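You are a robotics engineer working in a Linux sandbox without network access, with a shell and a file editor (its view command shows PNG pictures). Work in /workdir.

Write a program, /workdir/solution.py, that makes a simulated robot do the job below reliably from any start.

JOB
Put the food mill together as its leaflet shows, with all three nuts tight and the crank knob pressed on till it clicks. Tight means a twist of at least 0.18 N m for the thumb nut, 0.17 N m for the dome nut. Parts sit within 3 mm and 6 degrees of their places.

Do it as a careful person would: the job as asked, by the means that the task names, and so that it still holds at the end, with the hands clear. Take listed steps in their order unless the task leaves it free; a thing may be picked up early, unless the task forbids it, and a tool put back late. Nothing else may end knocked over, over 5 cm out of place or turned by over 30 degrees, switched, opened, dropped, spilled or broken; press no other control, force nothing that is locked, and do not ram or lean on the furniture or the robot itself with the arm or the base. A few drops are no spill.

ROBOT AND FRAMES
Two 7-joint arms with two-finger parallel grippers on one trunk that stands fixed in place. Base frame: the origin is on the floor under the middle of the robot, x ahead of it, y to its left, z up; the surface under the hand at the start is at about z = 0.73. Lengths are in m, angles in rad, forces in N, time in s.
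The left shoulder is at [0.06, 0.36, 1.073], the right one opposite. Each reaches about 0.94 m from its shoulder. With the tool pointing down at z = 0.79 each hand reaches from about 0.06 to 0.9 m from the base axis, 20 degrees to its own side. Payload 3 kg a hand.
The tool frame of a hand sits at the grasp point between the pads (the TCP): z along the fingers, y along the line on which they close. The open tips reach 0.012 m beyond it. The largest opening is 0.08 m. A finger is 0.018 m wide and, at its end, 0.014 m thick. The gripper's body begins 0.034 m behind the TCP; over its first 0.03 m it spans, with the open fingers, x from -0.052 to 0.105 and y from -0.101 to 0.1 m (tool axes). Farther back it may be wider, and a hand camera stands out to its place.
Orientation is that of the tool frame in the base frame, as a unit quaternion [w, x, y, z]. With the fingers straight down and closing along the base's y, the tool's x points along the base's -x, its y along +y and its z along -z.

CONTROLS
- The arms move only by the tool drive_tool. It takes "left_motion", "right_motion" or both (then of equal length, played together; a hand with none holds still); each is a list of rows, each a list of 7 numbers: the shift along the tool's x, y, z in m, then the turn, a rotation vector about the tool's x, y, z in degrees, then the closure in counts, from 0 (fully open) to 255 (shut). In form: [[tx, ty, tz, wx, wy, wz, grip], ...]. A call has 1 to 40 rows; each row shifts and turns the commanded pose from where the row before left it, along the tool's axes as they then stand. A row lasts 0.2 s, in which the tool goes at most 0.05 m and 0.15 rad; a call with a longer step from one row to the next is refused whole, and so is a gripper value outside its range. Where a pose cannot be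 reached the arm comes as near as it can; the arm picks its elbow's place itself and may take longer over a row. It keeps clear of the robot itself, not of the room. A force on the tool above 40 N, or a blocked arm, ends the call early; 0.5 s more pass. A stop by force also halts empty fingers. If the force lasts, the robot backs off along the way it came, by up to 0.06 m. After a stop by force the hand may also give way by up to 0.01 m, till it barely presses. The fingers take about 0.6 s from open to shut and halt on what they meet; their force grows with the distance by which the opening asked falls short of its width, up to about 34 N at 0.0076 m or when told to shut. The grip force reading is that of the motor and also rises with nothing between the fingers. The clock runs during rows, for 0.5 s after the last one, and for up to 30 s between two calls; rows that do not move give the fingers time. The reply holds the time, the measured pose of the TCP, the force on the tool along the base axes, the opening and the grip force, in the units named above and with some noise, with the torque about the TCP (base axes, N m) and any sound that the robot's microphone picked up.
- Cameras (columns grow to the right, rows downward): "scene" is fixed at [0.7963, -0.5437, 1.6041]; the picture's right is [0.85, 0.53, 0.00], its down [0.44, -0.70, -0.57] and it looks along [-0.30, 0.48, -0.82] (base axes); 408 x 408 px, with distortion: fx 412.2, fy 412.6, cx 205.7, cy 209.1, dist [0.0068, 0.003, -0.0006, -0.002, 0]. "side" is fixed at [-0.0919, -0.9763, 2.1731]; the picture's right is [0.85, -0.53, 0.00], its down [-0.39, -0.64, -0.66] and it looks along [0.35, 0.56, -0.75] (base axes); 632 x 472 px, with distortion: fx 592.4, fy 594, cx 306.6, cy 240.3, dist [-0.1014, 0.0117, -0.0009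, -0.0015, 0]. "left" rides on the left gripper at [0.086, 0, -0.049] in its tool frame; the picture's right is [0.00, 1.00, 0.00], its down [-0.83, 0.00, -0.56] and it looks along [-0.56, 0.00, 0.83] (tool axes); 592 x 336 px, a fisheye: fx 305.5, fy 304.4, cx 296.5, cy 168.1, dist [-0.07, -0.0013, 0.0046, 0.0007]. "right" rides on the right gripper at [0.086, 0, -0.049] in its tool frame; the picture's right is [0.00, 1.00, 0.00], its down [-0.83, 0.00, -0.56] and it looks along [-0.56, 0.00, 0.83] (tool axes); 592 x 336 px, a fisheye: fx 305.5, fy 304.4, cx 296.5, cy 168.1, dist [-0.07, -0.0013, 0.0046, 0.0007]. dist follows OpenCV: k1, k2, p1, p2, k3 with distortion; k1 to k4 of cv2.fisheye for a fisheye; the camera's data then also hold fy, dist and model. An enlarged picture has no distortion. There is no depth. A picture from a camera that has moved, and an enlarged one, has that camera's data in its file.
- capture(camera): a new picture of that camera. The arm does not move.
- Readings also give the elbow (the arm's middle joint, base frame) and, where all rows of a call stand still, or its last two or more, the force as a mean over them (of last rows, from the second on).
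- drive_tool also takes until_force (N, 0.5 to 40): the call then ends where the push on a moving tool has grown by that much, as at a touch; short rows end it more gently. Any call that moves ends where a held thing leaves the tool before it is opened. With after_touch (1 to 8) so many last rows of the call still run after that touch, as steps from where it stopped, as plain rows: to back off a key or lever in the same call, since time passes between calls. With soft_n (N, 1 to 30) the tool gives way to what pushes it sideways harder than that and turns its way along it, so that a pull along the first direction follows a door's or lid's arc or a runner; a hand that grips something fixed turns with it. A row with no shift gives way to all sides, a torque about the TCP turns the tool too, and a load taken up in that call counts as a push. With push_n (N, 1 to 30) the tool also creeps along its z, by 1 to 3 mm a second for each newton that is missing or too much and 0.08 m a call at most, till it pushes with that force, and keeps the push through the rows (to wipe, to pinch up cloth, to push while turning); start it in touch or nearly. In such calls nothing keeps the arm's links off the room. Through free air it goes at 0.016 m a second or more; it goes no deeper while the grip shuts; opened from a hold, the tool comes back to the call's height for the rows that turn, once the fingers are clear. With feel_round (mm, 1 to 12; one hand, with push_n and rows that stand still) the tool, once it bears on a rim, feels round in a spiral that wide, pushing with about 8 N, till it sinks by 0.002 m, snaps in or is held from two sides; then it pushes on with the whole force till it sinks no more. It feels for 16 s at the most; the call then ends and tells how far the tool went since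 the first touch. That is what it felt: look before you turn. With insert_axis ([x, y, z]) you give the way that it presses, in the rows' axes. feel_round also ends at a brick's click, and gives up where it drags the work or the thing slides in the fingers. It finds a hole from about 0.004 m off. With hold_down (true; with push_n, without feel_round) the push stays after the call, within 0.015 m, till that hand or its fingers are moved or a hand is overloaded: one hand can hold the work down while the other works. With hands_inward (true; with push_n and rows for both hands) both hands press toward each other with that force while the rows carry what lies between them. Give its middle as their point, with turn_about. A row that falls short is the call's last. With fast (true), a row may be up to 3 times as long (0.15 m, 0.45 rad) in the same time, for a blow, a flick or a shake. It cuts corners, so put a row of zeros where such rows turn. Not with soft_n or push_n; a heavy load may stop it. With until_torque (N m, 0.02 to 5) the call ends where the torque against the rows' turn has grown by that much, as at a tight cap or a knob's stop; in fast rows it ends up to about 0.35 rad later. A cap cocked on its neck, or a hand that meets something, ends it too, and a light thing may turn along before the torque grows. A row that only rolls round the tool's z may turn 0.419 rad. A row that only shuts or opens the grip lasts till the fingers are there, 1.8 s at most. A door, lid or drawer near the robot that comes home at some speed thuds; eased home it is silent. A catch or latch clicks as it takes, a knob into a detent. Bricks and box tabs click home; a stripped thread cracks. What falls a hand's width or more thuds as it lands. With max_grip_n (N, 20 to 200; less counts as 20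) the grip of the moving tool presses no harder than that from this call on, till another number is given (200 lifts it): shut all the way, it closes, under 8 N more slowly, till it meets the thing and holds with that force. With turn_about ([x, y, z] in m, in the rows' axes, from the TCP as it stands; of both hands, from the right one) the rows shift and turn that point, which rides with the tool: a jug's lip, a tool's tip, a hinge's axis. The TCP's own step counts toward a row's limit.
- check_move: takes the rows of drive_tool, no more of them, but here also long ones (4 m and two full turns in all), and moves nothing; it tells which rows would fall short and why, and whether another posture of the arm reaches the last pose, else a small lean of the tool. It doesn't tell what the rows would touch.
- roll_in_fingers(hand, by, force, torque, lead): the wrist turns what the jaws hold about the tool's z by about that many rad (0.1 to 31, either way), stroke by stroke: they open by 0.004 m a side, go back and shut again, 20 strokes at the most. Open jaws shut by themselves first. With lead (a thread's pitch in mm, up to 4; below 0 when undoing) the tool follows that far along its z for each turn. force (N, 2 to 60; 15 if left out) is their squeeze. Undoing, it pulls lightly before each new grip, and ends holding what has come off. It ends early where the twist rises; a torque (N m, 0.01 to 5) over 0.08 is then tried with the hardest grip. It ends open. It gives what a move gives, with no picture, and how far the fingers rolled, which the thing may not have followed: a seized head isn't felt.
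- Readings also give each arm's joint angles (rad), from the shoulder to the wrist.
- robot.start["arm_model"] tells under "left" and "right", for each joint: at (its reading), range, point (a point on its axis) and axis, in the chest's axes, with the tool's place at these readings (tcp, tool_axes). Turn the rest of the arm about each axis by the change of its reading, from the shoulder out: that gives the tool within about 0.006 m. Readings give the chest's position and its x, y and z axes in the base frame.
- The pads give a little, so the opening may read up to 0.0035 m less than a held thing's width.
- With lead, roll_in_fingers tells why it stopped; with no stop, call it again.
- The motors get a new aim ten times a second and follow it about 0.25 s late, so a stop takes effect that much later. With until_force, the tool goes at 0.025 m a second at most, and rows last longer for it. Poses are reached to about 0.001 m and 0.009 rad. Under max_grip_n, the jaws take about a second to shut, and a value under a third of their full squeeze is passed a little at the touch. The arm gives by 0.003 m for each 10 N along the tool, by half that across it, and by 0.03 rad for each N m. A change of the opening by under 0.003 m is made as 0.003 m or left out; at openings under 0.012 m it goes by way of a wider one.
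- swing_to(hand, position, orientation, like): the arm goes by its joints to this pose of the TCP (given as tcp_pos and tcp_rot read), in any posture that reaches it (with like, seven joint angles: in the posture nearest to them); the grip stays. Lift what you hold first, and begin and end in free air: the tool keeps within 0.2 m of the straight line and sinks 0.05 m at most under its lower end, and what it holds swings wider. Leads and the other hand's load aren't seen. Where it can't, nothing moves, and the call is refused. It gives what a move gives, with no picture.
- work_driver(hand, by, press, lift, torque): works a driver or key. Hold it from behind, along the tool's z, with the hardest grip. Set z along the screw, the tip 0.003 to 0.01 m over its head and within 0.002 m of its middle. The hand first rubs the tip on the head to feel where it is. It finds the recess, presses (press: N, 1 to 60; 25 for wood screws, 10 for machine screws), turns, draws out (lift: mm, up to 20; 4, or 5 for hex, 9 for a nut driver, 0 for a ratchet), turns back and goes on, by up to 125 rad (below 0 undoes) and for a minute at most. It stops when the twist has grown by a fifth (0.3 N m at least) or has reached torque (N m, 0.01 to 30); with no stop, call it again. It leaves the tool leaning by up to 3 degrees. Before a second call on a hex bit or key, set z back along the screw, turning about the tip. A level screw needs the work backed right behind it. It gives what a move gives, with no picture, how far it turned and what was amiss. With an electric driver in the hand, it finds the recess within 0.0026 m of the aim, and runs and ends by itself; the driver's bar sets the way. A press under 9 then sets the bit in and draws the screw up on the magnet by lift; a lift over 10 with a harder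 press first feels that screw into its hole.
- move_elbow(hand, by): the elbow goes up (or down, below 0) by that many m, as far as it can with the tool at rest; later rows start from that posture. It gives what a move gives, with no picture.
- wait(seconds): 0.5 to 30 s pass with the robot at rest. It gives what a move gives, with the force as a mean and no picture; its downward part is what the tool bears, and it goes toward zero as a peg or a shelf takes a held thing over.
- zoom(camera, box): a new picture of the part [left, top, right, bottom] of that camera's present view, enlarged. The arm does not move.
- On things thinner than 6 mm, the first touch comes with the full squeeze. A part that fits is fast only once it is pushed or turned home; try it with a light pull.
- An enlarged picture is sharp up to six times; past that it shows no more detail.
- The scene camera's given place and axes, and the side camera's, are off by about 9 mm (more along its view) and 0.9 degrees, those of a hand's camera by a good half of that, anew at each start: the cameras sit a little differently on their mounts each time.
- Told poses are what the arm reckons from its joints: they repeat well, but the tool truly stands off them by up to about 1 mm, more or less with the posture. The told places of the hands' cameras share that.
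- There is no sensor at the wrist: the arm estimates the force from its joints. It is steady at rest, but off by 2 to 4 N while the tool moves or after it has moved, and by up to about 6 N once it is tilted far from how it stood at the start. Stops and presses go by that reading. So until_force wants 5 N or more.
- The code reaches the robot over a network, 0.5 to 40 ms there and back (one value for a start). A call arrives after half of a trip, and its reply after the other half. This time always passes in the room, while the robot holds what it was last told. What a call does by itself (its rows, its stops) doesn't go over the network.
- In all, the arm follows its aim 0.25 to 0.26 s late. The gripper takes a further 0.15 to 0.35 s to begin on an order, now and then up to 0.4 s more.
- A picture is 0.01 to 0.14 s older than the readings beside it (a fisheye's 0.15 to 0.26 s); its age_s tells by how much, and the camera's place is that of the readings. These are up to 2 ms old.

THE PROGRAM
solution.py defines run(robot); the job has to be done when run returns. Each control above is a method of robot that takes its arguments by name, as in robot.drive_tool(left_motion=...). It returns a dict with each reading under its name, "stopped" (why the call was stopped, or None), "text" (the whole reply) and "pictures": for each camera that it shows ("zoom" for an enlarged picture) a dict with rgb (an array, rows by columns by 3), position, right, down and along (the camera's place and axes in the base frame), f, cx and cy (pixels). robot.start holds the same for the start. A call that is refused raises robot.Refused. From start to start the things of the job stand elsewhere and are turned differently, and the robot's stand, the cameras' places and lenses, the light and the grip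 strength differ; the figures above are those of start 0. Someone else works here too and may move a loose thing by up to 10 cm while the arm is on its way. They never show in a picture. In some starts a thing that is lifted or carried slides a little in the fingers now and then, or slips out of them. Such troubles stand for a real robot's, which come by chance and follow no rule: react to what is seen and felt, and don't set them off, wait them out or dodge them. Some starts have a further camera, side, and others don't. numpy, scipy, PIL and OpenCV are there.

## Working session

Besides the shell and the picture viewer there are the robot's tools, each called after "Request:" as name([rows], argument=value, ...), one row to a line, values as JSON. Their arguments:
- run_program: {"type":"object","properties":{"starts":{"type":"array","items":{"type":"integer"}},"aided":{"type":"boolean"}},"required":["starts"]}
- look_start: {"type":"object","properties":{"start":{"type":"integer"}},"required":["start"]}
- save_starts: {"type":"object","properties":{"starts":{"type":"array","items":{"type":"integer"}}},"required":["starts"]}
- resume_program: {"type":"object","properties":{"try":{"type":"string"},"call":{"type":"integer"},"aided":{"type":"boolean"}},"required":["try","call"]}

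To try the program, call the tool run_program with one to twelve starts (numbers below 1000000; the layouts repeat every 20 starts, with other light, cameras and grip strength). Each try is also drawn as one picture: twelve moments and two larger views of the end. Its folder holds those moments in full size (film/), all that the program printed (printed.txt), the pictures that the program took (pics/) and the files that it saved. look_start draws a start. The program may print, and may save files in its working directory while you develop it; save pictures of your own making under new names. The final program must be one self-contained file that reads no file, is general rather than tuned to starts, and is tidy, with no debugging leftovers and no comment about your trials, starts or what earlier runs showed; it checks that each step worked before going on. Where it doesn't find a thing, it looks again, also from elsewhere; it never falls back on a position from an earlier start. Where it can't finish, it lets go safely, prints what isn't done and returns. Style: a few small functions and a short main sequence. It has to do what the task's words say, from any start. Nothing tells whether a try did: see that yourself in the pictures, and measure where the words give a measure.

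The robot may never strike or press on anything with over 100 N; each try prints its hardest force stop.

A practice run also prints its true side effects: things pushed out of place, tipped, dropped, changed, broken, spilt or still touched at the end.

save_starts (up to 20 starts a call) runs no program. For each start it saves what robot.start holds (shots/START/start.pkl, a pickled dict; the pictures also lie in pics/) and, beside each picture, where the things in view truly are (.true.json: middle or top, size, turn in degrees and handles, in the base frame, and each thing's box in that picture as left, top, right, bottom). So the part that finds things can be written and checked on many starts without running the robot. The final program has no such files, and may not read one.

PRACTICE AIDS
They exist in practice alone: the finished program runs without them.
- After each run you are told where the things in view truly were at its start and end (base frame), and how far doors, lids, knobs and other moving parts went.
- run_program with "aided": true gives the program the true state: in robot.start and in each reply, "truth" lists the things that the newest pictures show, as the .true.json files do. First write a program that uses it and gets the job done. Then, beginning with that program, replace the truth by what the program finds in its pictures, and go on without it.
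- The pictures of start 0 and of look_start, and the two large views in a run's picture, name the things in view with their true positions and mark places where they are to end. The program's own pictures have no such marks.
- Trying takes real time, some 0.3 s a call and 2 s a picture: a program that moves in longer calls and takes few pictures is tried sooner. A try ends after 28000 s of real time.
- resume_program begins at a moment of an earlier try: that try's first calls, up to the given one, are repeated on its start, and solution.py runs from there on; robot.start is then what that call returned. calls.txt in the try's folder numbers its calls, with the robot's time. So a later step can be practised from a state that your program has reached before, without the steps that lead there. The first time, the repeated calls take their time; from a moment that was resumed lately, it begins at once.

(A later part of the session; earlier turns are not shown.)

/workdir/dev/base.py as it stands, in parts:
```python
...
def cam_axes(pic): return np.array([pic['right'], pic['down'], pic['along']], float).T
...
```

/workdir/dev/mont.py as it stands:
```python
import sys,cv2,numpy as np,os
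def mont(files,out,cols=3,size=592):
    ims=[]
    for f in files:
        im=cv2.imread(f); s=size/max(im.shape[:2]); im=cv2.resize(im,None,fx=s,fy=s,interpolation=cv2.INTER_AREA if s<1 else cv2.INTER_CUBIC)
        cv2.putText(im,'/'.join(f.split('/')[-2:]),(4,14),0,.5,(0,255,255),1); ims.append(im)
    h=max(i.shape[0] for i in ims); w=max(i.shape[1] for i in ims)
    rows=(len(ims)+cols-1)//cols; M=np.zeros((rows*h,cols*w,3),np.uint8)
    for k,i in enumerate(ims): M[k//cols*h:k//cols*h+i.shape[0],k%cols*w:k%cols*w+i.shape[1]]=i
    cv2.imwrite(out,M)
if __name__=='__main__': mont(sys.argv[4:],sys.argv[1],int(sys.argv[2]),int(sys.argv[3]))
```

Request:
run_program(starts=[3,7,14,17], aided=true)

```text
start 3: the program ran to its end; ended at 70 s after 62 calls; force stops 0; side effects: none; picture: runs/005_start3/film.png
truly, at the start (base frame, m): mill hopper middle [0.482, -0.29, 0.799], turned -92.0 degrees; sieve disc middle [0.575, 0.075, 0.757], turned 90.0 degrees; paddle rotor middle [0.575, -0.075, 0.797], turned -90.0 degrees; cross bar middle [0.475, 0.0, 0.751], turned -90.0 degrees; bearing bush middle [0.429, -0.143, 0.747], turned -86.0 degrees; crank arm middle [0.4, 0.132, 0.759], turned -52.0 degrees; thumb nut middle [0.402, 0.002, 0.747], turned -2.0 degrees; thumb nut middle [0.301, 0.119, 0.737], turned -15.0 degrees; dome nut middle [0.304, -0.046, 0.744], turned 170.0 degrees; crank knob middle [0.41, -0.045, 0.761], turned 90.0 degrees; shaker beaker middle [0.53, 0.22, 0.796], turned -90.0 degrees; mill parts board middle [0.48, 0.0, 0.744], turned -90.0 degrees; sealing ring middle [0.427, 0.225, 0.75], turned 90.0 degrees; mixing wheel middle [0.342, 0.225, 0.754], turned 90.0 degrees; tea towel middle [0.438, -0.579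, 0.759], its own corners [[0.587, -0.534, 0.737], [0.45, -0.557, 0.737], [0.318, -0.653, 0.748], [0.409, -0.592, 0.788]], 19% lying open; wooden tray middle [0.46, -0.555, 0.747], turned -90.0 degrees
truly, at the end (base frame, m): mill hopper middle [0.482, -0.29, 0.799], turned -92.0 degrees; sieve disc middle [0.575, 0.075, 0.757], turned 90.0 degrees; paddle rotor middle [0.575, -0.075, 0.797], turned -90.0 degrees; cross bar middle [0.475, 0.0, 0.751], turned -90.0 degrees; bearing bush middle [0.429, -0.143, 0.747], turned -86.0 degrees; crank arm middle [0.4, 0.132, 0.759], turned -52.0 degrees; thumb nut middle [0.402, 0.002, 0.747], turned -2.0 degrees; thumb nut middle [0.301, 0.119, 0.737], turned -15.0 degrees; dome nut middle [0.304, -0.046, 0.744], turned 170.0 degrees; crank knob middle [0.41, -0.045, 0.761], turned 90.0 degrees; shaker beaker middle [0.53, 0.22, 0.796], turned -90.0 degrees; sealing ring middle [0.427, 0.225, 0.75], turned 90.0 degrees; mill parts board middle [0.48, 0.0, 0.744], turned -90.0 degrees; mixing wheel middle [0.342, 0.225, 0.754], turned 90.0 degrees; drying board middle [0.387, 0.27, 0.739], turned -90.0 degrees; shaker lid middle [0.427, 0.318, 0.766], turned 90.0 degrees
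of its own
move left [0.5594 0.1333 0.9169] -> [0.5596 0.1338 0.9163] ang 0.24 F [-1.2, -0.5, -0.5] op 0.08 None []
cal_l3 [np.float64(207.88941592491955), np.float64(81.07550059993636), np.float64(384.2632471138489), np.float64(257.4493317888657)] 3.11 times; it has an f, cx and cy of its own
move left [0.5757 0.0726 0.9178] -> [0.5762 0.0724 0.918 ] ang 0.34 F [-0.4, 0.6, -2.2] op 0.08 None []
cal_l4 [np.float64(204.4453534321165), np.float64(75.35053165619172), np.float64(387.8018171800662), np.float64(258.7069954041414)] 2.98 times; it has an f, cx and cy of its own
move left [0.5256 0.0404 0.9169] -> [0.5255 0.0404 0.9168] ang 0.27 F [1.3, 1.4, 0.2] op 0.08 None []
cal_l5 [np.float64(207.73194604029777), np.float64(79.42774194120162), np.float64(384.1127786761207), np.float64(255.80857457702453)] 3.11 times; it has an f, cx and cy of its own
move left [0.5771 0.0764 0.9178] -> [0.5765 0.0769 0.9181] ang 0.45 F [-0.3, -1.3, -0.1] op 0.08 None []
cal_l6 [np.float64(205.63049125213973), np.float64(77.38961881173687), np.float64(388.6154384357856), np.float64(260.3745659953828)] 2.98 times; it has an f, cx and cy of its own
move left [0.5307 0.0078 0.919 ] -> [0.5305 0.0069 0.9181] ang 0.47 F [-0.2, 0.1, -0.8] op 0.08 None []
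cal_l7 [np.float64(211.5704829209502), np.float64(84.17164303492254), np.float64(381.4181911458088), np.float64(254.01935125978113)] 3.25 times; it has an f, cx and cy of its own
move left [0.5843 0.155  0.919 ] -> [0.585  0.1555 0.9191] ang 0.4 F [0.0, -1.8, 0.2] op 0.08 None []
cal_l8 [np.float64(210.9434415635642), np.float64(81.7087747997805), np.float64(380.6169585901106), np.float64(251.38229182632688)] 3.24 times; it has an f, cx and cy of its own
move left [0.4654 0.1149 0.9996] -> [0.4657 0.115  0.9994] ang 0.14 F [0.4, -0.5, -0.7] op 0.08 None []
cal_l9 [np.float64(232.58836859368716), np.float64(104.80400046306443), np.float64(359.94405269254844), np.float64(232.1596845619257)] 4.44 times; it has an f, cx and cy of its own
move left [0.42 0.1  1.05] -> [0.4201 0.1005 1.0499] ang 0.26 F [0.7, 0.2, -0.4] op 0.08 None []
move left [0.4201 0.1005 1.0499] -> [0.4203 0.1004 1.0499] ang 0.23 F [0.3, -0.1, -0.5] op 0.08 None []
move left [0.4203 0.1004 1.0499] -> [0.4203 0.1004 1.05  ] ang 0.0 F [0.4, -0.1, -0.4] op 0.04 None []
move left [0.4203 0.1004 1.05  ] -> [0.4203 0.1004 1.05  ] ang 0.0 F [0.4, 0.0, -0.4] op 0.0 None []
move left [0.4203 0.1004 1.05  ] -> [0.4203 0.1004 1.05  ] ang 0.0 F [0.2, 0.0, -0.5] op 0.0795 None []

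start 7: the program ran to its end; ended at 68 s after 62 calls; force stops 0; side effects: none; picture: runs/005_start7/film.png
truly, at the start (base frame, m): mill hopper middle [0.468, -0.178, 0.799], turned -90.0 degrees; sieve disc middle [0.575, 0.175, 0.757], turned 90.0 degrees; paddle rotor middle [0.575, 0.025, 0.797], turned -90.0 degrees; cross bar middle [0.475, 0.1, 0.751], turned -90.0 degrees; bearing bush middle [0.41, -0.01, 0.747], turned 90.0 degrees; crank arm middle [0.408, 0.24, 0.757], turned -54.0 degrees; thumb nut middle [0.339, 0.214, 0.747], turned 80.0 degrees; thumb nut middle [0.367, 0.139, 0.747], turned 81.0 degrees; dome nut middle [0.318, 0.001, 0.748], turned -152.0 degrees; crank knob middle [0.41, 0.055, 0.761], turned 90.0 degrees; shaker beaker middle [0.53, 0.32, 0.796], turned -90.0 degrees; sealing ring middle [0.427, 0.325, 0.75], turned 90.0 degrees; shaker lid middle [0.427, 0.418, 0.766], turned 90.0 degrees; mill parts board middle [0.48, 0.1, 0.744], turned -90.0 degrees; mixing wheel middle [0.342, 0.325, 0.754], turned 90.0 degrees; drying board middle [0.387, 0.37, 0.739], turned -90.0 degrees
truly, at the end (base frame, m): mill hopper middle [0.468, -0.178, 0.799], turned -90.0 degrees; sieve disc middle [0.575, 0.175, 0.757], turned 90.0 degrees; paddle rotor middle [0.575, 0.025, 0.797], turned -90.0 degrees; cross bar middle [0.475, 0.1, 0.751], turned -90.0 degrees; bearing bush middle [0.41, -0.01, 0.747], turned 90.0 degrees; crank arm middle [0.408, 0.24, 0.757], turned -54.0 degrees; thumb nut middle [0.339, 0.214, 0.747], turned 80.0 degrees; thumb nut middle [0.367, 0.139, 0.747], turned 81.0 degrees; dome nut middle [0.318, 0.001, 0.748], turned -152.0 degrees; crank knob middle [0.41, 0.055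, 0.761], turned 90.0 degrees; mill parts board middle [0.48, 0.1, 0.744], turned -90.0 degrees; shaker beaker middle [0.53, 0.32, 0.796], turned -90.0 degrees; sealing ring middle [0.427, 0.325, 0.75], turned 90.0 degrees; mixing wheel middle [0.342, 0.325, 0.754], turned 90.0 degrees; tea towel middle [0.438, -0.479, 0.759], its own corners [[0.588, -0.433, 0.737], [0.45, -0.457, 0.737], [0.318, -0.553, 0.748], [0.409, -0.492, 0.788]], 19% lying open; drying board middle [0.387, 0.37, 0.739], turned -90.0 degrees
x and cy of its own
move left [0.5594 0.2333 0.9169] -> [0.5593 0.2332 0.9162] ang 0.51 F [-1.2, 0.3, -1.7] op 0.08 None []
cal_l3 [np.float64(209.96311288443832), np.float64(81.03510080739862), np.float64(386.518032235092), np.float64(257.59002015805225)] 3.11 times; it has an f, cx and cy of its own
move left [0.5757 0.1726 0.9178] -> [0.5754 0.1722 0.9178] ang 0.6 F [1.3, 1.0, -1.6] op 0.08 None []
cal_l4 [np.float64(203.2906777809867), np.float64(76.01145810535418), np.float64(386.6892972005553), np.float64(259.4100775249228)] 2.98 times; it has an f, cx and cy of its own
move left [0.5256 0.1404 0.9169] -> [0.5252 0.1402 0.918 ] ang 0.4 F [-0.2, 1.7, -1.0] op 0.08 None []
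cal_l5 [np.float64(208.51184997854278), np.float64(80.7521518229611), np.float64(383.900032735302), np.float64(256.14033457972033)] 3.12 times; it has an f, cx and cy of its own
move left [0.5771 0.1764 0.9178] -> [0.5775 0.1765 0.9174] ang 0.19 F [0.0, 0.0, -2.0] op 0.08 None []
cal_l6 [np.float64(205.35101692088864), np.float64(75.7539438915076), np.float64(389.0682923920785), np.float64(259.47121936269747)] 2.96 times; it has an f, cx and cy of its own
move left [0.5307 0.1078 0.919 ] -> [0.5309 0.108  0.9192] ang 0.53 F [1.0, 1.8, -0.7] op 0.08 None []
cal_l7 [np.float64(212.01861873650316), np.float64(84.83101478199518), np.float64(381.4836100701855), np.float64(254.29600611567753)] 3.25 times; it has an f, cx and cy of its own
move left [0.5843 0.255  0.919 ] -> [0.5843 0.255  0.9196] ang 0.49 F [-0.2, 0.0, -1.2] op 0.08 None []
cal_l8 [np.float64(211.6961193696775), np.float64(82.42841410774405), np.float64(381.15785659273877), np.float64(251.89015133080528)] 3.26 times; it has an f, cx and cy of its own
move left [0.4654 0.2149 0.9996] -> [0.4657 0.2146 0.9995] ang 0.17 F [0.6, -0.2, -0.6] op 0.08 None []
cal_l9 [np.float64(232.5133285534388), np.float64(103.81133143387368), np.float64(359.922332716096), np.float64(231.22033559653082)] 4.44 times; it has an f, cx and cy of its own
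move left [0.42 0.1  1.05] -> [0.4205 0.0993 1.0502] ang 0.26 F [0.2, 0.8, -0.6] op 0.08 None []
move left [0.4205 0.0993 1.0502] -> [0.4207 0.0997 1.0503] ang 0.0 F [0.3, 0.4, -0.7] op 0.08 None []
move left [0.4207 0.0997 1.0503] -> [0.4207 0.0997 1.0503] ang 0.0 F [0.3, 0.5, -0.7] op 0.04 None []
move left [0.4207 0.0997 1.0503] -> [0.4207 0.0997 1.0503] ang 0.0 F [0.2, 0.5, -0.7] op 0.0 None []
move left [0.4207 0.0997 1.0503] -> [0.4207 0.0997 1.0503] ang 0.0 F [0.3, 0.6, -0.7] op 0.08 None []

start 14: the program ran to its end; ended at 68 s after 62 calls; force stops 0; side effects: none; picture: runs/005_start14/film.png
truly, at the start (base frame, m): mill hopper middle [0.507, -0.196, 0.799], turned -87.0 degrees; sieve disc middle [0.575, 0.175, 0.757], turned 90.0 degrees; paddle rotor middle [0.575, 0.025, 0.797], turned -90.0 degrees; cross bar middle [0.475, 0.1, 0.751], turned -90.0 degrees; bearing bush middle [0.488, -0.043, 0.747], turned -167.0 degrees; crank arm middle [0.402, 0.221, 0.762], turned 149.0 degrees; thumb nut middle [0.319, 0.233, 0.747], turned 122.0 degrees; thumb nut middle [0.319, -0.015, 0.747], turned -114.0 degrees; dome nut middle [0.293, 0.051, 0.738], turned -133.0 degrees; crank knob middle [0.426, 0.04, 0.753], turned 67.0 degrees; shaker beaker middle [0.53, 0.32, 0.796], turned -90.0 degrees; gravy shaker leaflet middle [0.844, 0.32, 0.863], turned -90.0 degrees; food mill leaflet middle [0.865, -0.221, 0.863], turned -81.0 degrees; wooden tray middle [0.46, -0.455, 0.747], turned -90.0 degrees; tea towel middle [0.438, -0.479, 0.759], its own corners [[0.587, -0.434, 0.737], [0.45, -0.457, 0.737], [0.318, -0.553, 0.748], [0.409, -0.492, 0.788]], 19% lying open; sealing ring middle [0.427, 0.325, 0.75], turned 90.0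 degrees
truly, at the end (base frame, m): mill hopper middle [0.507, -0.196, 0.799], turned -87.0 degrees; sieve disc middle [0.575, 0.175, 0.757], turned 90.0 degrees; paddle rotor middle [0.575, 0.025, 0.797], turned -90.0 degrees; cross bar middle [0.475, 0.1, 0.751], turned -90.0 degrees; bearing bush middle [0.488, -0.043, 0.747], turned -167.0 degrees; crank arm middle [0.402, 0.221, 0.762], turned 149.0 degrees; thumb nut middle [0.319, 0.233, 0.747], turned 122.0 degrees; thumb nut middle [0.319, -0.015, 0.747], turned -114.0 degrees; dome nut middle [0.293, 0.051, 0.738], turned -133.0 degrees; crank knob middle [0.426, 0.04, 0.753], turned 67.0 degrees; mill parts board middle [0.48, 0.1, 0.744], turned -90.0 degrees; shaker beaker middle [0.53, 0.32, 0.796], turned -90.0 degrees; sealing ring middle [0.427, 0.325, 0.75], turned 90.0 degrees; mixing wheel middle [0.342, 0.325, 0.754], turned 90.0 degrees; tea towel middle [0.438, -0.479, 0.759], its own corners [[0.587, -0.434, 0.737], [0.45, -0.457, 0.737], [0.318, -0.553, 0.748], [0.409, -0.492, 0.788]], 19% lying open; wooden tray middle [0.46, -0.455, 0.747], turned -90.0 degrees
eft [0.5594 0.2333 0.9169] -> [0.5599 0.2327 0.9177] ang 0.12 F [-0.8, -0.6, 0.9] op 0.0801 None []
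cal_l3 [np.float64(207.85047421756997), np.float64(78.5445141587143), np.float64(383.96768246592524), np.float64(254.66172240706953)] 3.12 times; it has an f, cx and cy of its own
move left [0.5757 0.1726 0.9178] -> [0.5754 0.1726 0.9171] ang 0.11 F [0.6, 0.7, 0.6] op 0.0801 None []
cal_l4 [np.float64(204.62298269722385), np.float64(76.34776715004561), np.float64(388.467272722977), np.float64(260.19205717579877)] 2.96 times; it has an f, cx and cy of its own
move left [0.5256 0.1404 0.9169] -> [0.5253 0.1403 0.917 ] ang 0.25 F [1.2, 0.3, 1.0] op 0.0801 None []
cal_l5 [np.float64(208.30845722972546), np.float64(79.73644653487668), np.float64(384.4748682346195), np.float64(255.90285753977076)] 3.12 times; it has an f, cx and cy of its own
move left [0.5771 0.1764 0.9178] -> [0.5772 0.1765 0.9179] ang 0.48 F [-2.0, 0.1, -0.3] op 0.0801 None []
cal_l6 [np.float64(206.32515925965754), np.float64(77.3397697522827), np.float64(389.45584717438624), np.float64(260.4704576670114)] 2.98 times; it has an f, cx and cy of its own
move left [0.5307 0.1078 0.919 ] -> [0.5308 0.1076 0.9187] ang 0.63 F [-0.1, 0.7, 0.2] op 0.0801 None []
cal_l7 [np.float64(210.4401144908236), np.float64(84.78847306576976), np.float64(380.0821100632061), np.float64(254.4304686381522)] 3.25 times; it has an f, cx and cy of its own
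move left [0.5843 0.255  0.919 ] -> [0.5849 0.2551 0.9185] ang 0.18 F [-1.8, 1.1, -0.8] op 0.0801 None []
cal_l8 [np.float64(211.3227103578345), np.float64(82.36774432812174), np.float64(381.3483930299127), np.float64(252.39342700019992)] 3.25 times; it has an f, cx and cy of its own
move left [0.4654 0.2149 0.9996] -> [0.4648 0.215  0.9992] ang 0.36 F [-0.1, 0.8, -0.8] op 0.0801 None []
cal_l9 [np.float64(231.6868231206479), np.float64(104.8615635736825), np.float64(358.97701222689216), np.float64(232.15175267992677)] 4.44 times; it has an f, cx and cy of its own
move left [0.42 0.1  1.05] -> [0.4199 0.0994 1.0508] ang 0.26 F [0.1, 0.0, -0.1] op 0.0801 None []
move left [0.4199 0.0994 1.0508] -> [0.4204 0.0997 1.0507] ang 0.26 F [-0.2, 0.6, 0.6] op 0.0801 None []
move left [0.4204 0.0997 1.0507] -> [0.4203 0.0997 1.0508] ang 0.34 F [-0.2, 0.5, 0.6] op 0.0399 None []
move left [0.4203 0.0997 1.0508] -> [0.4203 0.0997 1.0508] ang 0.0 F [-0.3, 0.5, 0.7] op 0.0 None []
move left [0.4203 0.0997 1.0508] -> [0.4203 0.0997 1.0508] ang 0.0 F [-0.2, 0.6, 0.7] op 0.0801 None []

start 17: the program ran to its end; ended at 71 s after 62 calls; force stops 0; side effects: none; picture: runs/005_start17/film.png
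truly, at the start (base frame, m): mill hopper middle [0.444, -0.246, 0.799], turned 95.0 degrees; sieve disc middle [0.525, 0.125, 0.757], turned 90.0 degrees; paddle rotor middle [0.525, -0.025, 0.797], turned -90.0 degrees; cross bar middle [0.425, 0.05, 0.751], turned -90.0 degrees; bearing bush middle [0.358, -0.093, 0.747], turned -10.0 degrees; crank arm middle [0.313, 0.193, 0.755], turned 6.0 degrees; thumb nut middle [0.307, -0.051, 0.747], turned -166.0 degrees; thumb nut middle [0.455, 0.211, 0.737], turned 89.0 degrees; dome nut middle [0.255, 0.116, 0.744], turned -95.0 degrees; crank knob middle [0.362, -0.025, 0.753], turned -1.0 degrees; mill parts board middle [0.43, 0.05, 0.744], turned -90.0 degrees; shaker beaker middle [0.48, 0.27, 0.796], turned -90.0 degrees; sealing ring middle [0.377, 0.275, 0.75], turned 90.0 degrees; mixing wheel middle [0.292, 0.275, 0.754], turned 90.0 degrees; food mill leaflet middle [0.765, -0.22, 0.863], turned -93.0 degrees; drying board middle [0.337, 0.32, 0.739], turned -90.0 degrees
truly, at the end (base frame, m): mill hopper middle [0.444, -0.246, 0.799], turned 95.0 degrees; sieve disc middle [0.525, 0.125, 0.757], turned 90.0 degrees; paddle rotor middle [0.525, -0.025, 0.797], turned -90.0 degrees; cross bar middle [0.425, 0.05, 0.751], turned -90.0 degrees; bearing bush middle [0.358, -0.093, 0.747], turned -10.0 degrees; crank arm middle [0.313, 0.193, 0.755], turned 6.0 degrees; thumb nut middle [0.307, -0.051, 0.747], turned -166.0 degrees; thumb nut middle [0.455, 0.211, 0.737], turned 89.0 degrees; dome nut middle [0.255, 0.116, 0.744], turned -95.0 degrees; crank knob middle [0.362, -0.025, 0.753], turned -1.0 degrees; shaker beaker middle [0.48, 0.27, 0.796], turned -90.0 degrees; mill parts board middle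 [0.43, 0.05, 0.744], turned -90.0 degrees; sealing ring middle [0.377, 0.275, 0.75], turned 90.0 degrees; mixing wheel middle [0.292, 0.275, 0.754], turned 90.0 degrees; drying board middle [0.337, 0.32, 0.739], turned -90.0 degrees; shaker lid middle [0.377, 0.368, 0.766], turned 90.0 degrees
0.1833 0.9169] -> [0.5092 0.1827 0.9168] ang 0.16 F [-0.3, -0.5, -0.1] op 0.0799 None []
cal_l3 [np.float64(208.23111510584926), np.float64(79.09301959620102), np.float64(384.7847691256588), np.float64(255.6466736160105)] 3.12 times; it has an f, cx and cy of its own
move left [0.5257 0.1226 0.9178] -> [0.5259 0.1232 0.9174] ang 0.3 F [-0.3, -1.0, 0.4] op 0.0799 None []
cal_l4 [np.float64(204.84450959082704), np.float64(77.98902018542084), np.float64(388.23467590175636), np.float64(261.3791864963502)] 2.96 times; it has an f, cx and cy of its own
move left [0.4756 0.0904 0.9169] -> [0.4757 0.0901 0.9173] ang 0.28 F [-0.8, -0.6, -0.4] op 0.0799 None []
cal_l5 [np.float64(209.41822740947563), np.float64(80.17779797127031), np.float64(385.38851464809204), np.float64(256.14808520988674)] 3.12 times; it has an f, cx and cy of its own
move left [0.5271 0.1264 0.9178] -> [0.5268 0.1267 0.9181] ang 0.45 F [-0.4, -1.1, 0.3] op 0.0799 None []
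cal_l6 [np.float64(205.89439889828407), np.float64(76.25162816520073), np.float64(389.04947813870047), np.float64(259.40670740561717)] 2.97 times; it has an f, cx and cy of its own
move left [0.4807 0.0578 0.919 ] -> [0.4809 0.0572 0.9186] ang 0.48 F [-1.3, -0.6, 1.3] op 0.0799 None []
cal_l7 [np.float64(211.0543145859914), np.float64(83.73193810871308), np.float64(380.8085852855079), np.float64(253.48620880822958)] 3.25 times; it has an f, cx and cy of its own
move left [0.5343 0.205  0.919 ] -> [0.534  0.2045 0.9187] ang 0.33 F [-1.0, -0.3, -1.3] op 0.0799 None []
cal_l8 [np.float64(212.33277507854655), np.float64(82.79698396150106), np.float64(382.37928022406334), np.float64(252.84348910701783)] 3.25 times; it has an f, cx and cy of its own
move left [0.4154 0.1649 0.9996] -> [0.4156 0.165  0.9997] ang 0.12 F [1.2, 0.4, 0.6] op 0.0799 None []
cal_l9 [np.float64(232.86578186485647), np.float64(104.78055742578988), np.float64(360.1150209397873), np.float64(232.0297965007207)] 4.44 times; it has an f, cx and cy of its own
move left [0.42 0.1  1.05] -> [0.4203 0.1001 1.0506] ang 0.51 F [-0.4, -0.4, 0.3] op 0.0799 None []
move left [0.4203 0.1001 1.0506] -> [0.4204 0.1    1.0504] ang 0.16 F [0.0, -0.7, 0.0] op 0.0799 None []
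move left [0.4204 0.1    1.0504] -> [0.4204 0.1    1.0504] ang 0.0 F [0.3, -0.6, 0.2] op 0.0401 None []
move left [0.4204 0.1    1.0504] -> [0.4204 0.1    1.0504] ang 0.0 F [-0.1, -0.7, 0.1] op 0.0 None []
move left [0.4204 0.1    1.0504] -> [0.4204 0.1    1.0504] ang 0.0 F [0.0, -0.5, 0.3] op 0.0796 None []
```

```bash
cd /workdir; ls runs; d=$(ls -d runs/*|tail -1); grep move $d/printed.txt; cd $d; python3 ../../dev/mont.py ../../v/a.png 5 380 cal*.png fin_r*.png
```

```text
002_start0
003_start0
004_start0
005_start14
005_start17
005_start3
005_start7
move left [0.4  0.45 1.15] -> [0.4    0.4497 1.1504] ang 0.32 F [-2.2, -0.7, -2.0] op 0.08 None []
move right [0.6008 0.193  0.9149] -> [0.5956 0.105  0.9582] ang 9.7 F [-0.8, -1.5, -0.2] op 0.08 None []
move right [0.5256 0.1404 0.9169] -> [0.5247 0.1403 0.9178] ang 0.36 F [-0.8, 0.9, 1.2] op 0.08 None []
move right [0.4355 0.0774 0.9272] -> [0.436  0.0767 0.9266] ang 0.36 F [-2.1, -0.9, -0.1] op 0.08 None []
move right [0.5183 0.1956 0.9169] -> [0.5181 0.1953 0.9166] ang 0.38 F [-1.5, -0.5, 1.0] op 0.08 None []
move right [0.5774 0.1741 0.9178] -> [0.578  0.1742 0.918 ] ang 0.27 F [-0.6, -0.6, 1.5] op 0.08 None []
move right [0.575  0.1147 0.9169] -> [0.5746 0.1146 0.9169] ang 0.3 F [0.5, -0.6, -0.9] op 0.08 None []
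move right [0.575  0.1775 0.9178] -> [0.5755 0.1775 0.9179] ang 0.09 F [0.1, -2.5, 1.2] op 0.08 None []
move right [0.6047 0.1002 0.919 ] -> [0.6052 0.1    0.9192] ang 0.35 F [-0.1, 1.2, 0.2] op 0.08 None []
move right [0.5148 0.2285 0.919 ] -> [0.5311 0.2028 0.9185] ang 9.89 F [0.9, 0.4, -1.6] op 0.08 None []
move right [0.4795 0.1081 0.9996] -> [0.4796 0.1081 0.9993] ang 0.33 F [-2.8, -2.0, -0.1] op 0.08 None []
move right [ 0.42 -0.1   1.05] -> [ 0.4208 -0.0996  1.0503] ang 0.16 F [-1.0, 0.5, -0.1] op 0.08 None []
move right [ 0.4208 -0.0996  1.0503] -> [ 0.4206 -0.0998  1.0508] ang 0.26 F [0.0, 0.7, -0.2] op 0.08 None []
move right [ 0.4206 -0.0998  1.0508] -> [ 0.4206 -0.0998  1.0507] ang 0.0 F [0.0, 0.7, -0.2] op 0.04 None []
move right [ 0.4206 -0.0998  1.0507] -> [ 0.4206 -0.0998  1.0508] ang 0.0 F [0.1, 0.7, -0.2] op 0.0 None []
move right [ 0.4206 -0.0998  1.0508] -> [ 0.4206 -0.0998  1.0507] ang 0.0 F [-0.1, 0.6, -0.2] op 0.08 None []
move right [ 0.4  -0.45  1.15] -> [ 0.4002 -0.4494  1.1497] ang 0.54 F [-0.2, 0.5, 0.2] op 0.08 None []
move left [0.6046 0.1642 0.9149] -> [0.6039 0.1656 0.912 ] ang 0.41 F [-0.2, 0.5, -1.6] op 0.08 None []
move left [0.5183 0.1956 0.9169] -> [0.5186 0.1957 0.9166] ang 0.12 F [-1.0, -0.7, -0.3] op 0.08 None []
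move left [0.415  0.2332 0.9272] -> [0.4147 0.2331 0.9279] ang 0.21 F [-0.7, -0.6, -0.5] op 0.08 None []
move left [0.5594 0.2333 0.9169] -> [0.5593 0.2332 0.9162] ang 0.51 F [-1.2, 0.3, -1.7] op 0.08 None []
move left [0.5757 0.1726 0.9178] -> [0.5754 0.1722 0.9178] ang 0.6 F [1.3, 1.0, -1.6] op 0.08 None []
move left [0.5256 0.1404 0.9169] -> [0.5252 0.1402 0.918 ] ang 0.4 F [-0.2, 1.7, -1.0] op 0.08 None []
move left [0.5771 0.1764 0.9178] -> [0.5775 0.1765 0.9174] ang 0.19 F [0.0, 0.0, -2.0] op 0.08 None []
move left [0.5307 0.1078 0.919 ] -> [0.5309 0.108  0.9192] ang 0.53 F [1.0, 1.8, -0.7] op 0.08 None []
move left [0.5843 0.255  0.919 ] -> [0.5843 0.255  0.9196] ang 0.49 F [-0.2, 0.0, -1.2] op 0.08 None []
move left [0.4654 0.2149 0.9996] -> [0.4657 0.2146 0.9995] ang 0.17 F [0.6, -0.2, -0.6] op 0.08 None []
move left [0.42 0.1  1.05] -> [0.4205 0.0993 1.0502] ang 0.26 F [0.2, 0.8, -0.6] op 0.08 None []
move left [0.4205 0.0993 1.0502] -> [0.4207 0.0997 1.0503] ang 0.0 F [0.3, 0.4, -0.7] op 0.08 None []
move left [0.4207 0.0997 1.0503] -> [0.4207 0.0997 1.0503] ang 0.0 F [0.3, 0.5, -0.7] op 0.04 None []
move left [0.4207 0.0997 1.0503] -> [0.4207 0.0997 1.0503] ang 0.0 F [0.2, 0.5, -0.7] op 0.0 None []
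move left [0.4207 0.0997 1.0503] -> [0.4207 0.0997 1.0503] ang 0.0 F [0.3, 0.6, -0.7] op 0.08 None []
```

View /workdir/v/a.png

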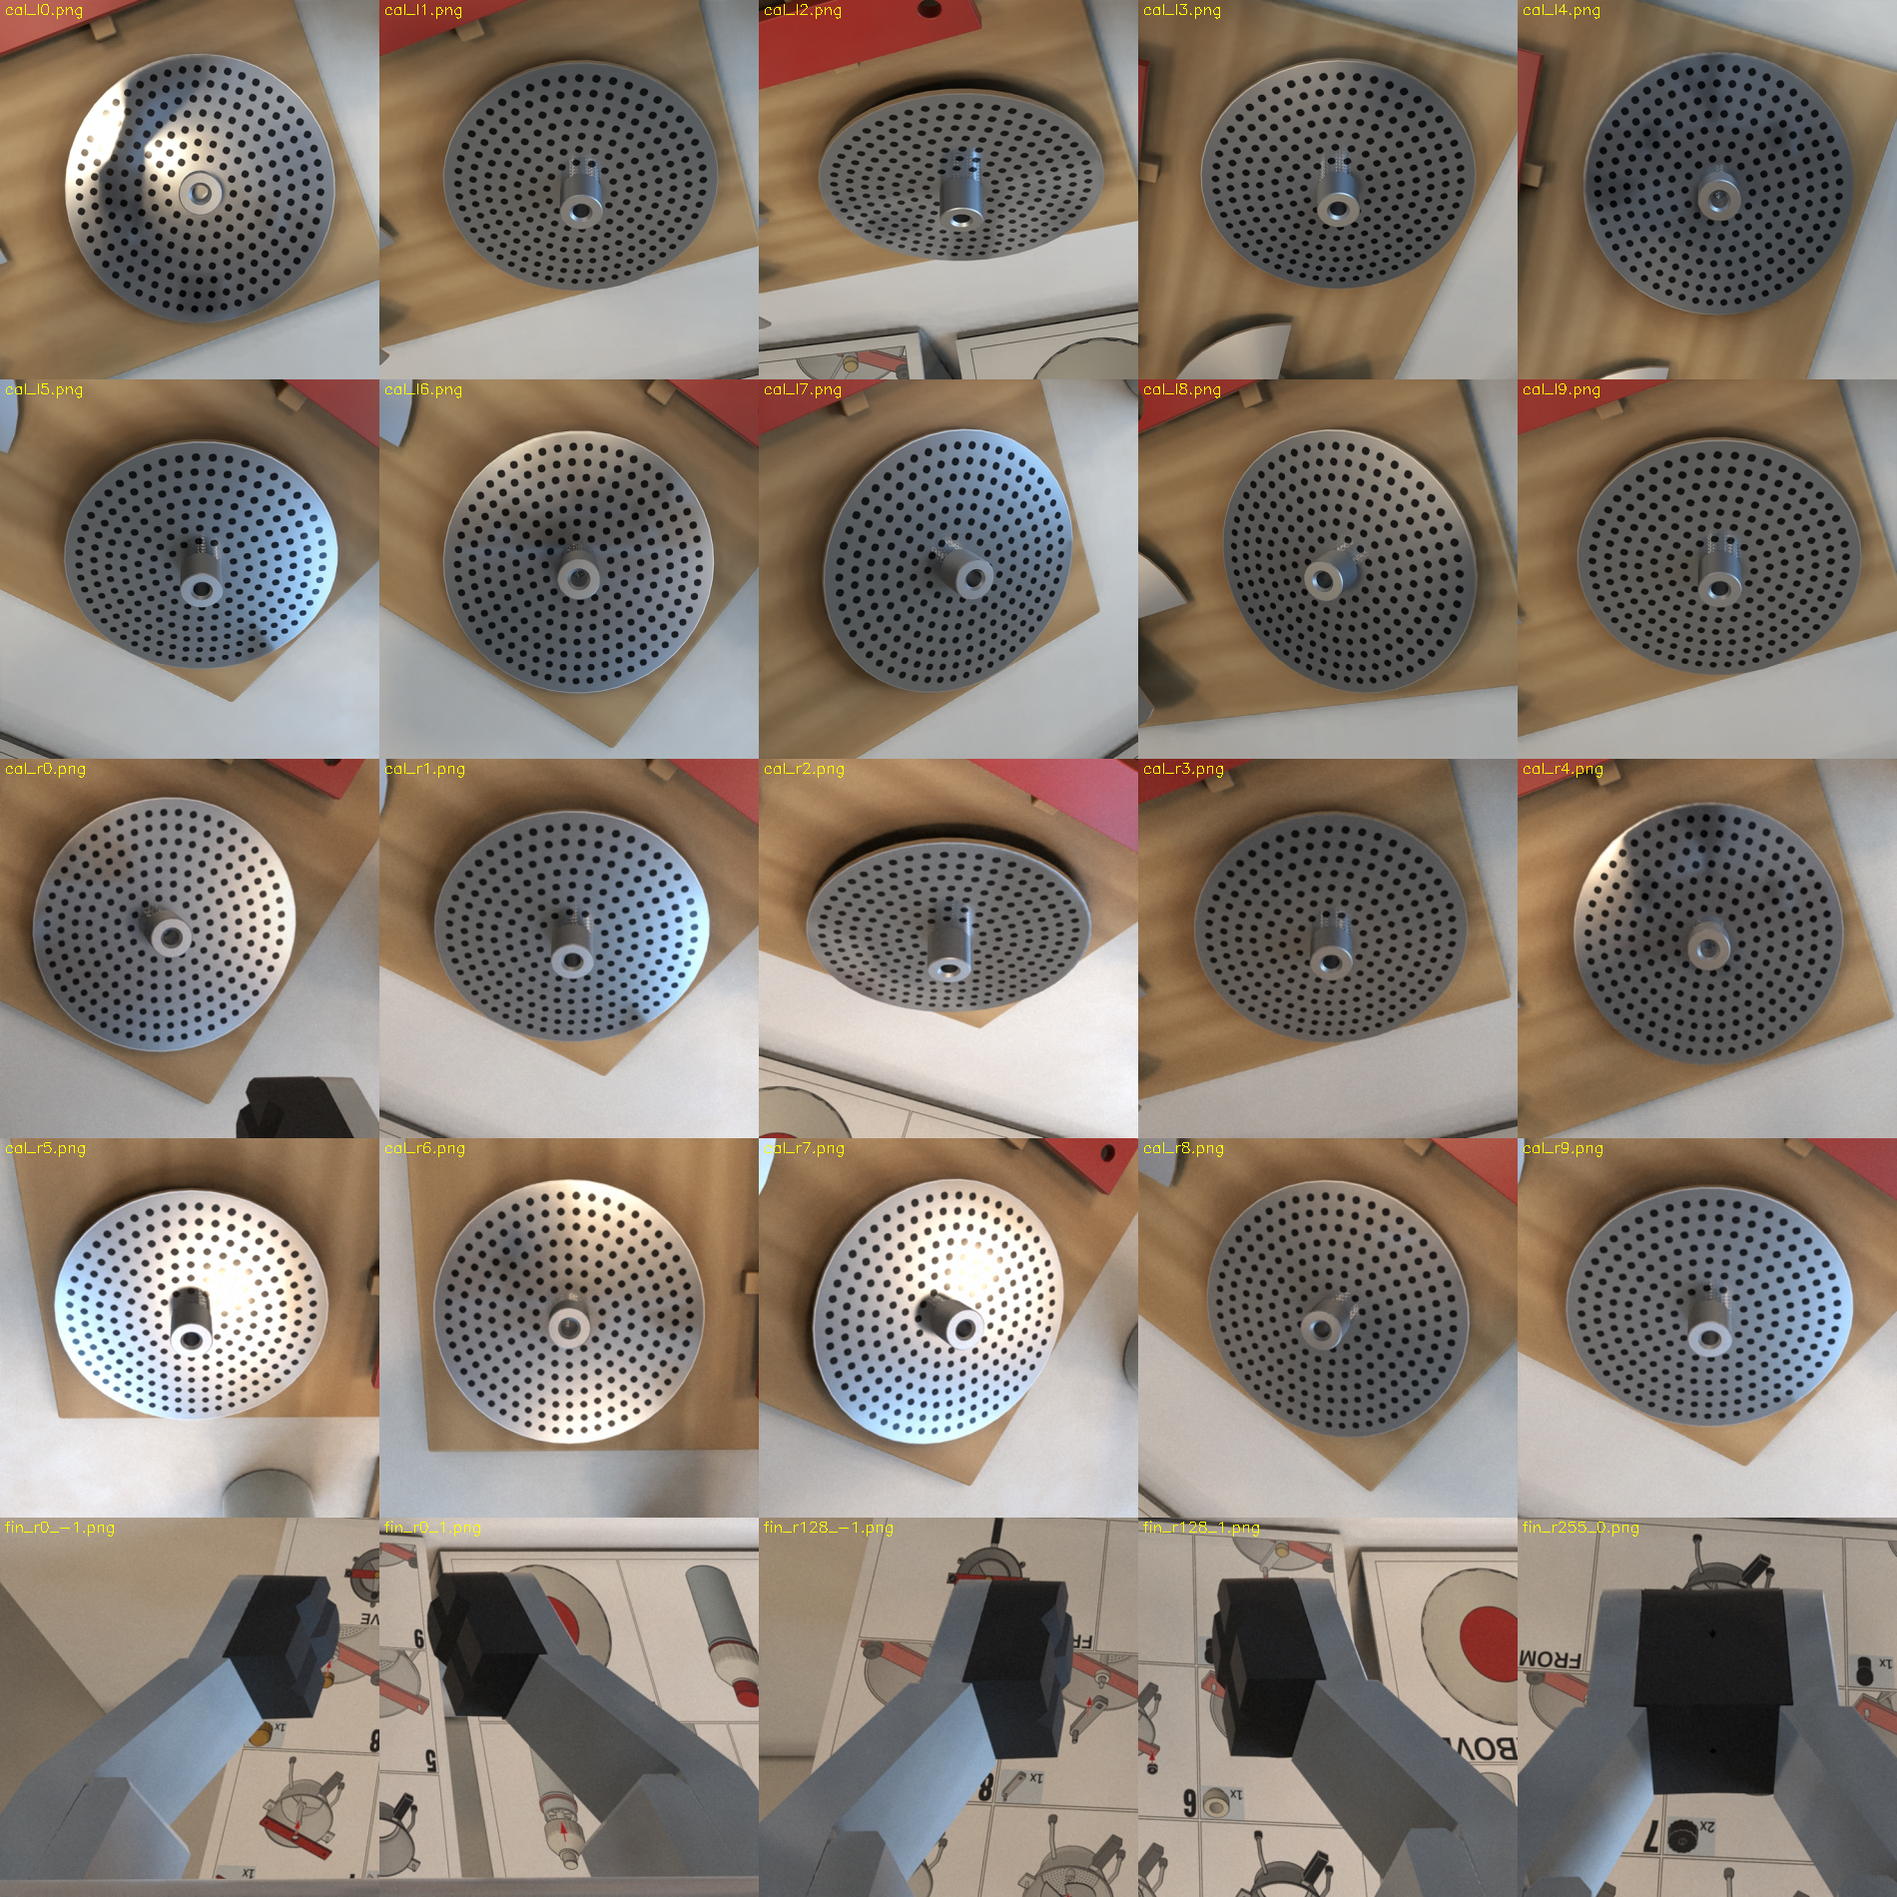

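```bash
cd /workdir; cat > dev/dots.py <<'EOF'
import sys; sys.path.insert(0,'/workdir/dev')
from base import *
from scipy.optimize import least_squares
from scipy.spatial import cKDTree
np.set_printoptions(suppress=True, linewidth=200, precision=3)
def load(f): return pickle.load(open(f,'rb'))
def dots(pic):
    g=cv2.GaussianBlur(pic['rgb'].astype('f4').mean(2),(0,0),0.8)
    bg=cv2.morphologyEx(g,cv2.MORPH_CLOSE,cv2.getStructuringElement(2,(23,23)))
    d=1-g/(bg+1)
    n,l,st,c=cv2.connectedComponentsWithStats((d>0.35).astype('u1'))
    out=[]
    for i in range(1,n):
        x,y,w,h,a=st[i]
        if 30<a<260 and w<22 and h<22 and a>0.6*w*h and x>3 and y>3:
            m=cv2.dilate((l[y-3:y+h+3,x-3:x+w+3]==i).astype('u1'),np.ones((5,5),'u1'))>0
            dd=d[y-3:y+h+3,x-3:x+w+3]; wt=np.clip(dd-0.15,0,dd[m].max()*0.8-0.15)*m; yy,xx=np.mgrid[:wt.shape[0],:wt.shape[1]]
            out.append([x-3+(wt*xx).sum()/wt.sum(),y-3+(wt*yy).sum()/wt.sum()])
    return np.array(out)
def ortho(A):
    u,_,v=np.linalg.svd(A); return u@v
def cam(pic,h):
    A=ortho(cam_axes(pic)); return pic['position']+A@h[3:6], A@Rot.from_rotvec(h[:3]).as_matrix()
def back(pic,uv,z,h=np.zeros(6)):
    C,A=cam(pic,h); d=np.c_[(uv-[pic['cx'],pic['cy']])/pic['f'],np.ones(len(uv))]@A.T
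    return C+d*((z-C[2])/d[:,2])[:,None]
if __name__=='__main__':
    p=load('/workdir/runs/005_start7/cal_l4.pkl'); X=back(p,dots(p),0.751)[:,:2]
    c=np.median(X,0); X=X[np.linalg.norm(X-c,axis=1)<0.058]; c=X.mean(0)
    r=np.linalg.norm(X-c,axis=1)*1000; a=np.degrees(np.arctan2(*(X-c).T[::-1]))
    o=np.argsort(r); groups=np.split(o,np.where(np.diff(r[o])>2)[0]+1)
    for g in groups: print(len(g),r[g].mean(),np.sort(a[g]%360)[:4], 360/np.median(np.diff(np.sort(a[g]))))
EOF
python3 dev/dots.py
```

```text
14 14.452105009125418 [12.945 38.751 64.553 89.981] 13.950417175358389
20 20.71813777826629 [ 0.578 18.4   36.553 53.988] 19.824380928302098
26 26.90953196153597 [ 7.137 21.069 34.838 48.766] 25.840820436711482
32 33.23508879780247 [ 0.512 11.505 22.943 33.949] 31.717021577914025
39 39.478632546277986 [ 7.205 16.623 25.563 34.954] 38.85157725135902
45 45.739525195921495 [ 2.404 10.414 18.382 26.391] 44.91080133140287
51 51.98562197742753 [ 5.561 12.65  19.699 26.829] 51.01408821103997
```

```bash
cd /workdir; cat > dev/ba.py <<'EOF'
from dots import *
N=[14,20,26,32,39,45,51]
ring=np.concatenate([[k]*n for k,n in enumerate(N)]); ang=np.concatenate([np.pi/2+np.arange(n)*2*np.pi/n for n in N])
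def pattern(r0,dr): 
    r=r0+dr*ring; return np.c_[r*np.cos(ang),r*np.sin(ang),0*r]
def proj(pic,X,h):
    C,A=cam(pic,h); c=(X-C)@A; return c[:,:2]/c[:,2:]*pic['f']+[pic['cx'],pic['cy']]
def match(pic):
    uv=dots(pic); X=back(pic,uv,0.751)[:,:2]; P=pattern(.0143,.0062)[:,:2]
    c=back(pic,np.array([[296,296.]]),0.751)[0,:2]
    best=None; T=cKDTree(P)
    for it in range(5):
        m=np.linalg.norm(X-c,axis=1)<0.062; c=X[m].mean(0)
    for dx in np.arange(-4,4.1,1)*1e-3:
        for dy in np.arange(-4,4.1,1)*1e-3:
            d,i=T.query(X-c-[dx,dy]); s=np.minimum(d,.002).mean()
            if best is None or s<best[0]: best=(s,d,i)
    s,d,i=best
    for it in range(4):
        m=d<0.002; H,_=cv2.findHomography(uv[m],P[i[m]],cv2.RANSAC,0.0005); d,i=T.query(cv2.perspectiveTransform(uv[None],H)[0])
    m=d<0.0003; return uv[m],i[m]
def solve(pics,M,free_r=True):
    def res(x):
        P=pattern(x[12],x[13])@Rot.from_rotvec(x[6:9]).as_matrix().T+x[9:12]
        return np.concatenate([(proj(p,P[i],x[:6])-uv).ravel() for p,(uv,i) in zip(pics,M)])
    c=back(pics[1],np.array([[296,296.]]),0.751)[0]
    x=least_squares(res,np.r_[np.zeros(9),c,.0143,.0062],x_scale=1e-3).x
    return x,res(x)
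if __name__=='__main__':
  out={}
  for s in (3,7,14,17):
    for a in 'rl':
        pics=[load(f'/workdir/runs/005_start{s}/cal_{a}{k}.pkl') for k in range(10)]; M=[match(p) for p in pics]
        x,r=solve(pics,M); out[s,a]=x[:6]
        print(s,a,'rot',np.degrees(x[:3]),'t',x[3:6]*1e3,'disc rot',np.degrees(x[6:9]),'pos',x[9:12]*1e3,'r',x[12:]*1e3,'rms',r.std().round(2),min(len(m[0]) for m in M))
        for sub in ([0,2,3,6,7],[1,4,5,8,9]):
            x,r=solve([pics[k] for k in sub],[M[k] for k in sub]); print('     rot',np.degrees(x[:3]),'t',x[3:6]*1e3,r.std().round(2))
  pickle.dump(out,open('/workdir/dev/ba.pkl','wb'))
EOF
cd dev; python3 ba.py
```

```text
3 r rot [-0.55  -0.016  0.429] t [ 3.247  3.569 -3.826] disc rot [ 0.198  0.105 -0.441] pos [574.756  74.438 751.991] r [15.193  6.584] rms 0.64 214
     rot [-0.634 -0.185  0.616] t [ 4.221  3.37  -5.63 ] 0.45
     rot [-0.568  0.086 -0.061] t [2.649 3.256 2.114] 0.55
3 l rot [-0.589  0.336  0.192] t [1.995 2.463 4.269] disc rot [ 0.399 -0.116 -0.194] pos [574.501  74.407 751.678] r [14.935  6.477] rms 2.12 25
     rot [-0.206  0.384  0.491] t [1.673 4.153 1.355] 2.99
     rot [-0.651  0.299 -0.405] t [2.21  2.041 6.904] 0.46
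7 r rot [-0.469 -0.033  0.6  ] t [-0.269  1.811 -9.097] disc rot [ 0.147 -0.026 -0.277] pos [574.608 175.252 750.984] r [14.906  6.464] rms 0.65 208
     rot [-0.625 -0.059  0.573] t [-0.124  1.239 -8.568] 0.51
     rot [-0.447 -0.011  0.599] t [ -0.376   1.886 -14.429] 0.54
7 l rot [-0.515  0.065  0.404] t [-4.385 -2.24  -6.555] disc rot [ 0.142 -0.059 -0.008] pos [574.076 175.585 751.794] r [14.806  6.415] rms 0.68 216
     rot [-0.169 -0.001  0.429] t [-4.002 -0.856 -4.376] 0.41
     rot [-0.605  0.117  0.252] t [-4.865 -2.324 -7.957] 0.58
14 r rot [-1.153  0.474  0.11 ] t [ 3.968 -1.78  -1.603] disc rot [ 0.237 -0.246 -0.121] pos [575.627 175.14  752.314] r [14.819  6.422] rms 0.81 210
     rot [-1.472  0.442  0.248] t [ 4.069 -3.434 -1.103] 0.41
     rot [-1.105  0.516 -0.27 ] t [ 3.518 -0.908 -4.842] 0.44
14 l rot [-0.457  0.31   1.596] t [-1.024 -6.117  3.102] disc rot [ 0.425 -0.412 -1.327] pos [576.045 174.517 751.627] r [14.755  6.37 ] rms 3.17 31
     rot [-1.879  1.696  1.643] t [ -6.499 -11.286  31.902] 4.28
     rot [-0.313  0.103  0.661] t [-0.414 -4.634 -1.674] 0.63
17 r rot [-0.288 -0.448 -0.456] t [  2.624   0.609 -11.105] disc rot [0.101 0.038 0.464] pos [524.139 125.822 751.403] r [15.038  6.522] rms 0.74 213
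     rot [-0.727 -0.604 -0.473] t [  3.429  -1.162 -13.792] 0.47
     rot [-0.13  -0.385 -0.377] t [ 2.565  0.865 -7.435] 0.29
17 l rot [-0.912  0.722 -0.397] t [ 0.985 -6.023 12.679] disc rot [-0.037 -0.096  0.484] pos [524.205 126.644 751.168] r [14.724  6.376] rms 1.03 217
     rot [-1.079  0.799 -0.434] t [ 0.895 -6.438 10.411] 0.73
     rot [-0.867  0.68  -0.263] t [ 1.108 -6.114 13.15 ] 1.06
```

```bash
cd /workdir; python3 - <<'EOF'
import re
s=open('dev/ba.py').read()
s=s.replace("uv=dots(pic); X=back(pic,uv,0.751)[:,:2]; P=pattern(.0143,.0062)[:,:2]","uv=dots(pic); X=back(pic,uv,0.751)[:,:2]; P=pattern(.0148,.0064)[:,:2]")
s=s.replace("""            d,i=T.query(X-c-[dx,dy]); s=np.minimum(d,.002).mean()
            if best is None or s<best[0]: best=(s,d,i)""","""          for sc in (.96,.98,1,1.02,1.04,1.06):
            d,i=T.query((X-c-[dx,dy])*sc); s=np.minimum(d,.002).mean()
            if best is None or s<best[0]: best=(s,d,i)""")
open('dev/ba.py','w').write(s)
EOF
cat > dev/ba2.py <<'EOF'
from ba import *
def fk(model,q):
    R=np.eye(3); t=np.zeros(3); axes=[]
    for a,p,q0,qi in zip(model['axis'],model['point'],model['at'],q):
        a=np.array(a)/np.linalg.norm(a); p=np.array(p); axes.append((R@a,R@p+t+[0,0,1.073]))
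        Ri=Rot.from_rotvec(a*(qi-q0)).as_matrix(); t=t+R@(p-Ri@p); R=R@Ri
    return R@model['tcp']+t+[0,0,1.073], R@ortho(np.array(model['tool_axes']).T), axes
D={}
for s in (3,7,14,17):
    st=load(f'/workdir/shots/{s}/start.pkl')
    for a,side in (('r','right'),('l','left')):
        pics=[load(f'/workdir/runs/005_start{s}/cal_{a}{k}.pkl') for k in range(10)]; M=[match(p) for p in pics]
        Q=[load(f'/workdir/runs/005_start{s}/q_{a}{k}.pkl') for k in range(10)]
        F=[fk(st['arm_model'][side],q) for q in Q]
        D[s,a]=(pics,M,Q,F)
        print(s,a,'fk err',np.array([np.linalg.norm(f[0]-p['tcp'][0]) for f,p in zip(F,pics)])*1e3)
        rr=[];rh=[]
        for p,(uv,i) in zip(pics,M):
            P=pattern(.0148,.0064)[i]; K=np.array([[p['f'],0,p['cx']],[0,p['f'],p['cy']],[0,0,1]])
            _,rv,tv=cv2.solvePnP(P,uv,K,None); rr.append((cv2.projectPoints(P,rv,tv,K,None)[0][:,0]-uv).std())
            H,_=cv2.findHomography(P[:,:2],uv); rh.append((cv2.perspectiveTransform(P[None,:,:2],H)[0]-uv).std())
        print('   pnp',np.array(rr),'\n   hom',np.array(rh))
pickle.dump(D,open('D.pkl','wb'))
EOF
cd dev; python3 ba2.py
```

```text
3 r fk err [0.663 1.063 0.748 0.287 0.762 0.805 0.423 0.219 0.275 0.41 ]
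   pnp [0.221 0.213 0.197 0.211 0.227 0.211 0.223 0.228 0.212 0.217] 
   hom [0.221 0.212 0.195 0.21  0.226 0.208 0.222 0.226 0.212 0.215]
3 l fk err [1.059 0.545 0.233 0.209 1.282 0.778 0.664 0.154 0.593 0.446]
   pnp [0.229 0.214 0.202 0.218 0.227 0.218 0.225 0.217 0.215 0.223] 
   hom [0.229 0.214 0.202 0.218 0.227 0.217 0.224 0.215 0.214 0.223]
7 r fk err [1.256 1.529 0.354 0.467 0.767 0.429 0.654 0.623 0.316 0.721]
   pnp [0.21  0.203 0.192 0.208 0.215 0.206 0.212 0.205 0.206 0.212] 
   hom [0.208 0.202 0.191 0.208 0.215 0.202 0.212 0.203 0.206 0.21 ]
7 l fk err [0.308 1.025 0.433 0.567 0.746 0.521 0.854 0.588 0.714 0.242]
   pnp [0.221 0.205 0.189 0.204 0.216 0.201 0.211 0.204 0.205 0.209] 
   hom [0.221 0.204 0.188 0.204 0.216 0.199 0.211 0.202 0.205 0.208]
14 r fk err [1.223 0.712 0.398 0.694 0.089 0.744 0.534 0.916 0.941 0.534]
   pnp [0.206 0.209 0.191 0.21  0.224 0.213 0.22  0.216 0.213 0.209] 
   hom [0.204 0.208 0.19  0.209 0.224 0.21  0.219 0.214 0.212 0.208]
14 l fk err [0.311 0.202 0.815 0.579 0.382 0.669 0.936 0.413 0.204 0.472]
   pnp [0.226 0.215 0.199 0.211 0.225 0.211 0.224 0.211 0.214 0.215] 
   hom [0.226 0.214 0.198 0.211 0.224 0.21  0.224 0.209 0.214 0.214]
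17 r fk err [0.584 0.74  0.37  0.653 0.702 0.169 0.77  0.29  0.66  0.44 ]
   pnp [0.216 0.205 0.189 0.205 0.217 0.207 0.213 0.225 0.203 0.208] 
   hom [0.215 0.203 0.187 0.204 0.217 0.204 0.212 0.222 0.203 0.206]
17 l fk err [0.392 0.84  0.173 0.577 1.063 0.422 0.839 0.779 0.632 0.73 ]
   pnp [0.23  0.215 0.201 0.219 0.231 0.215 0.232 0.217 0.22  0.224] 
   hom [0.23  0.214 0.201 0.218 0.23  0.213 0.231 0.215 0.22  0.223]
```

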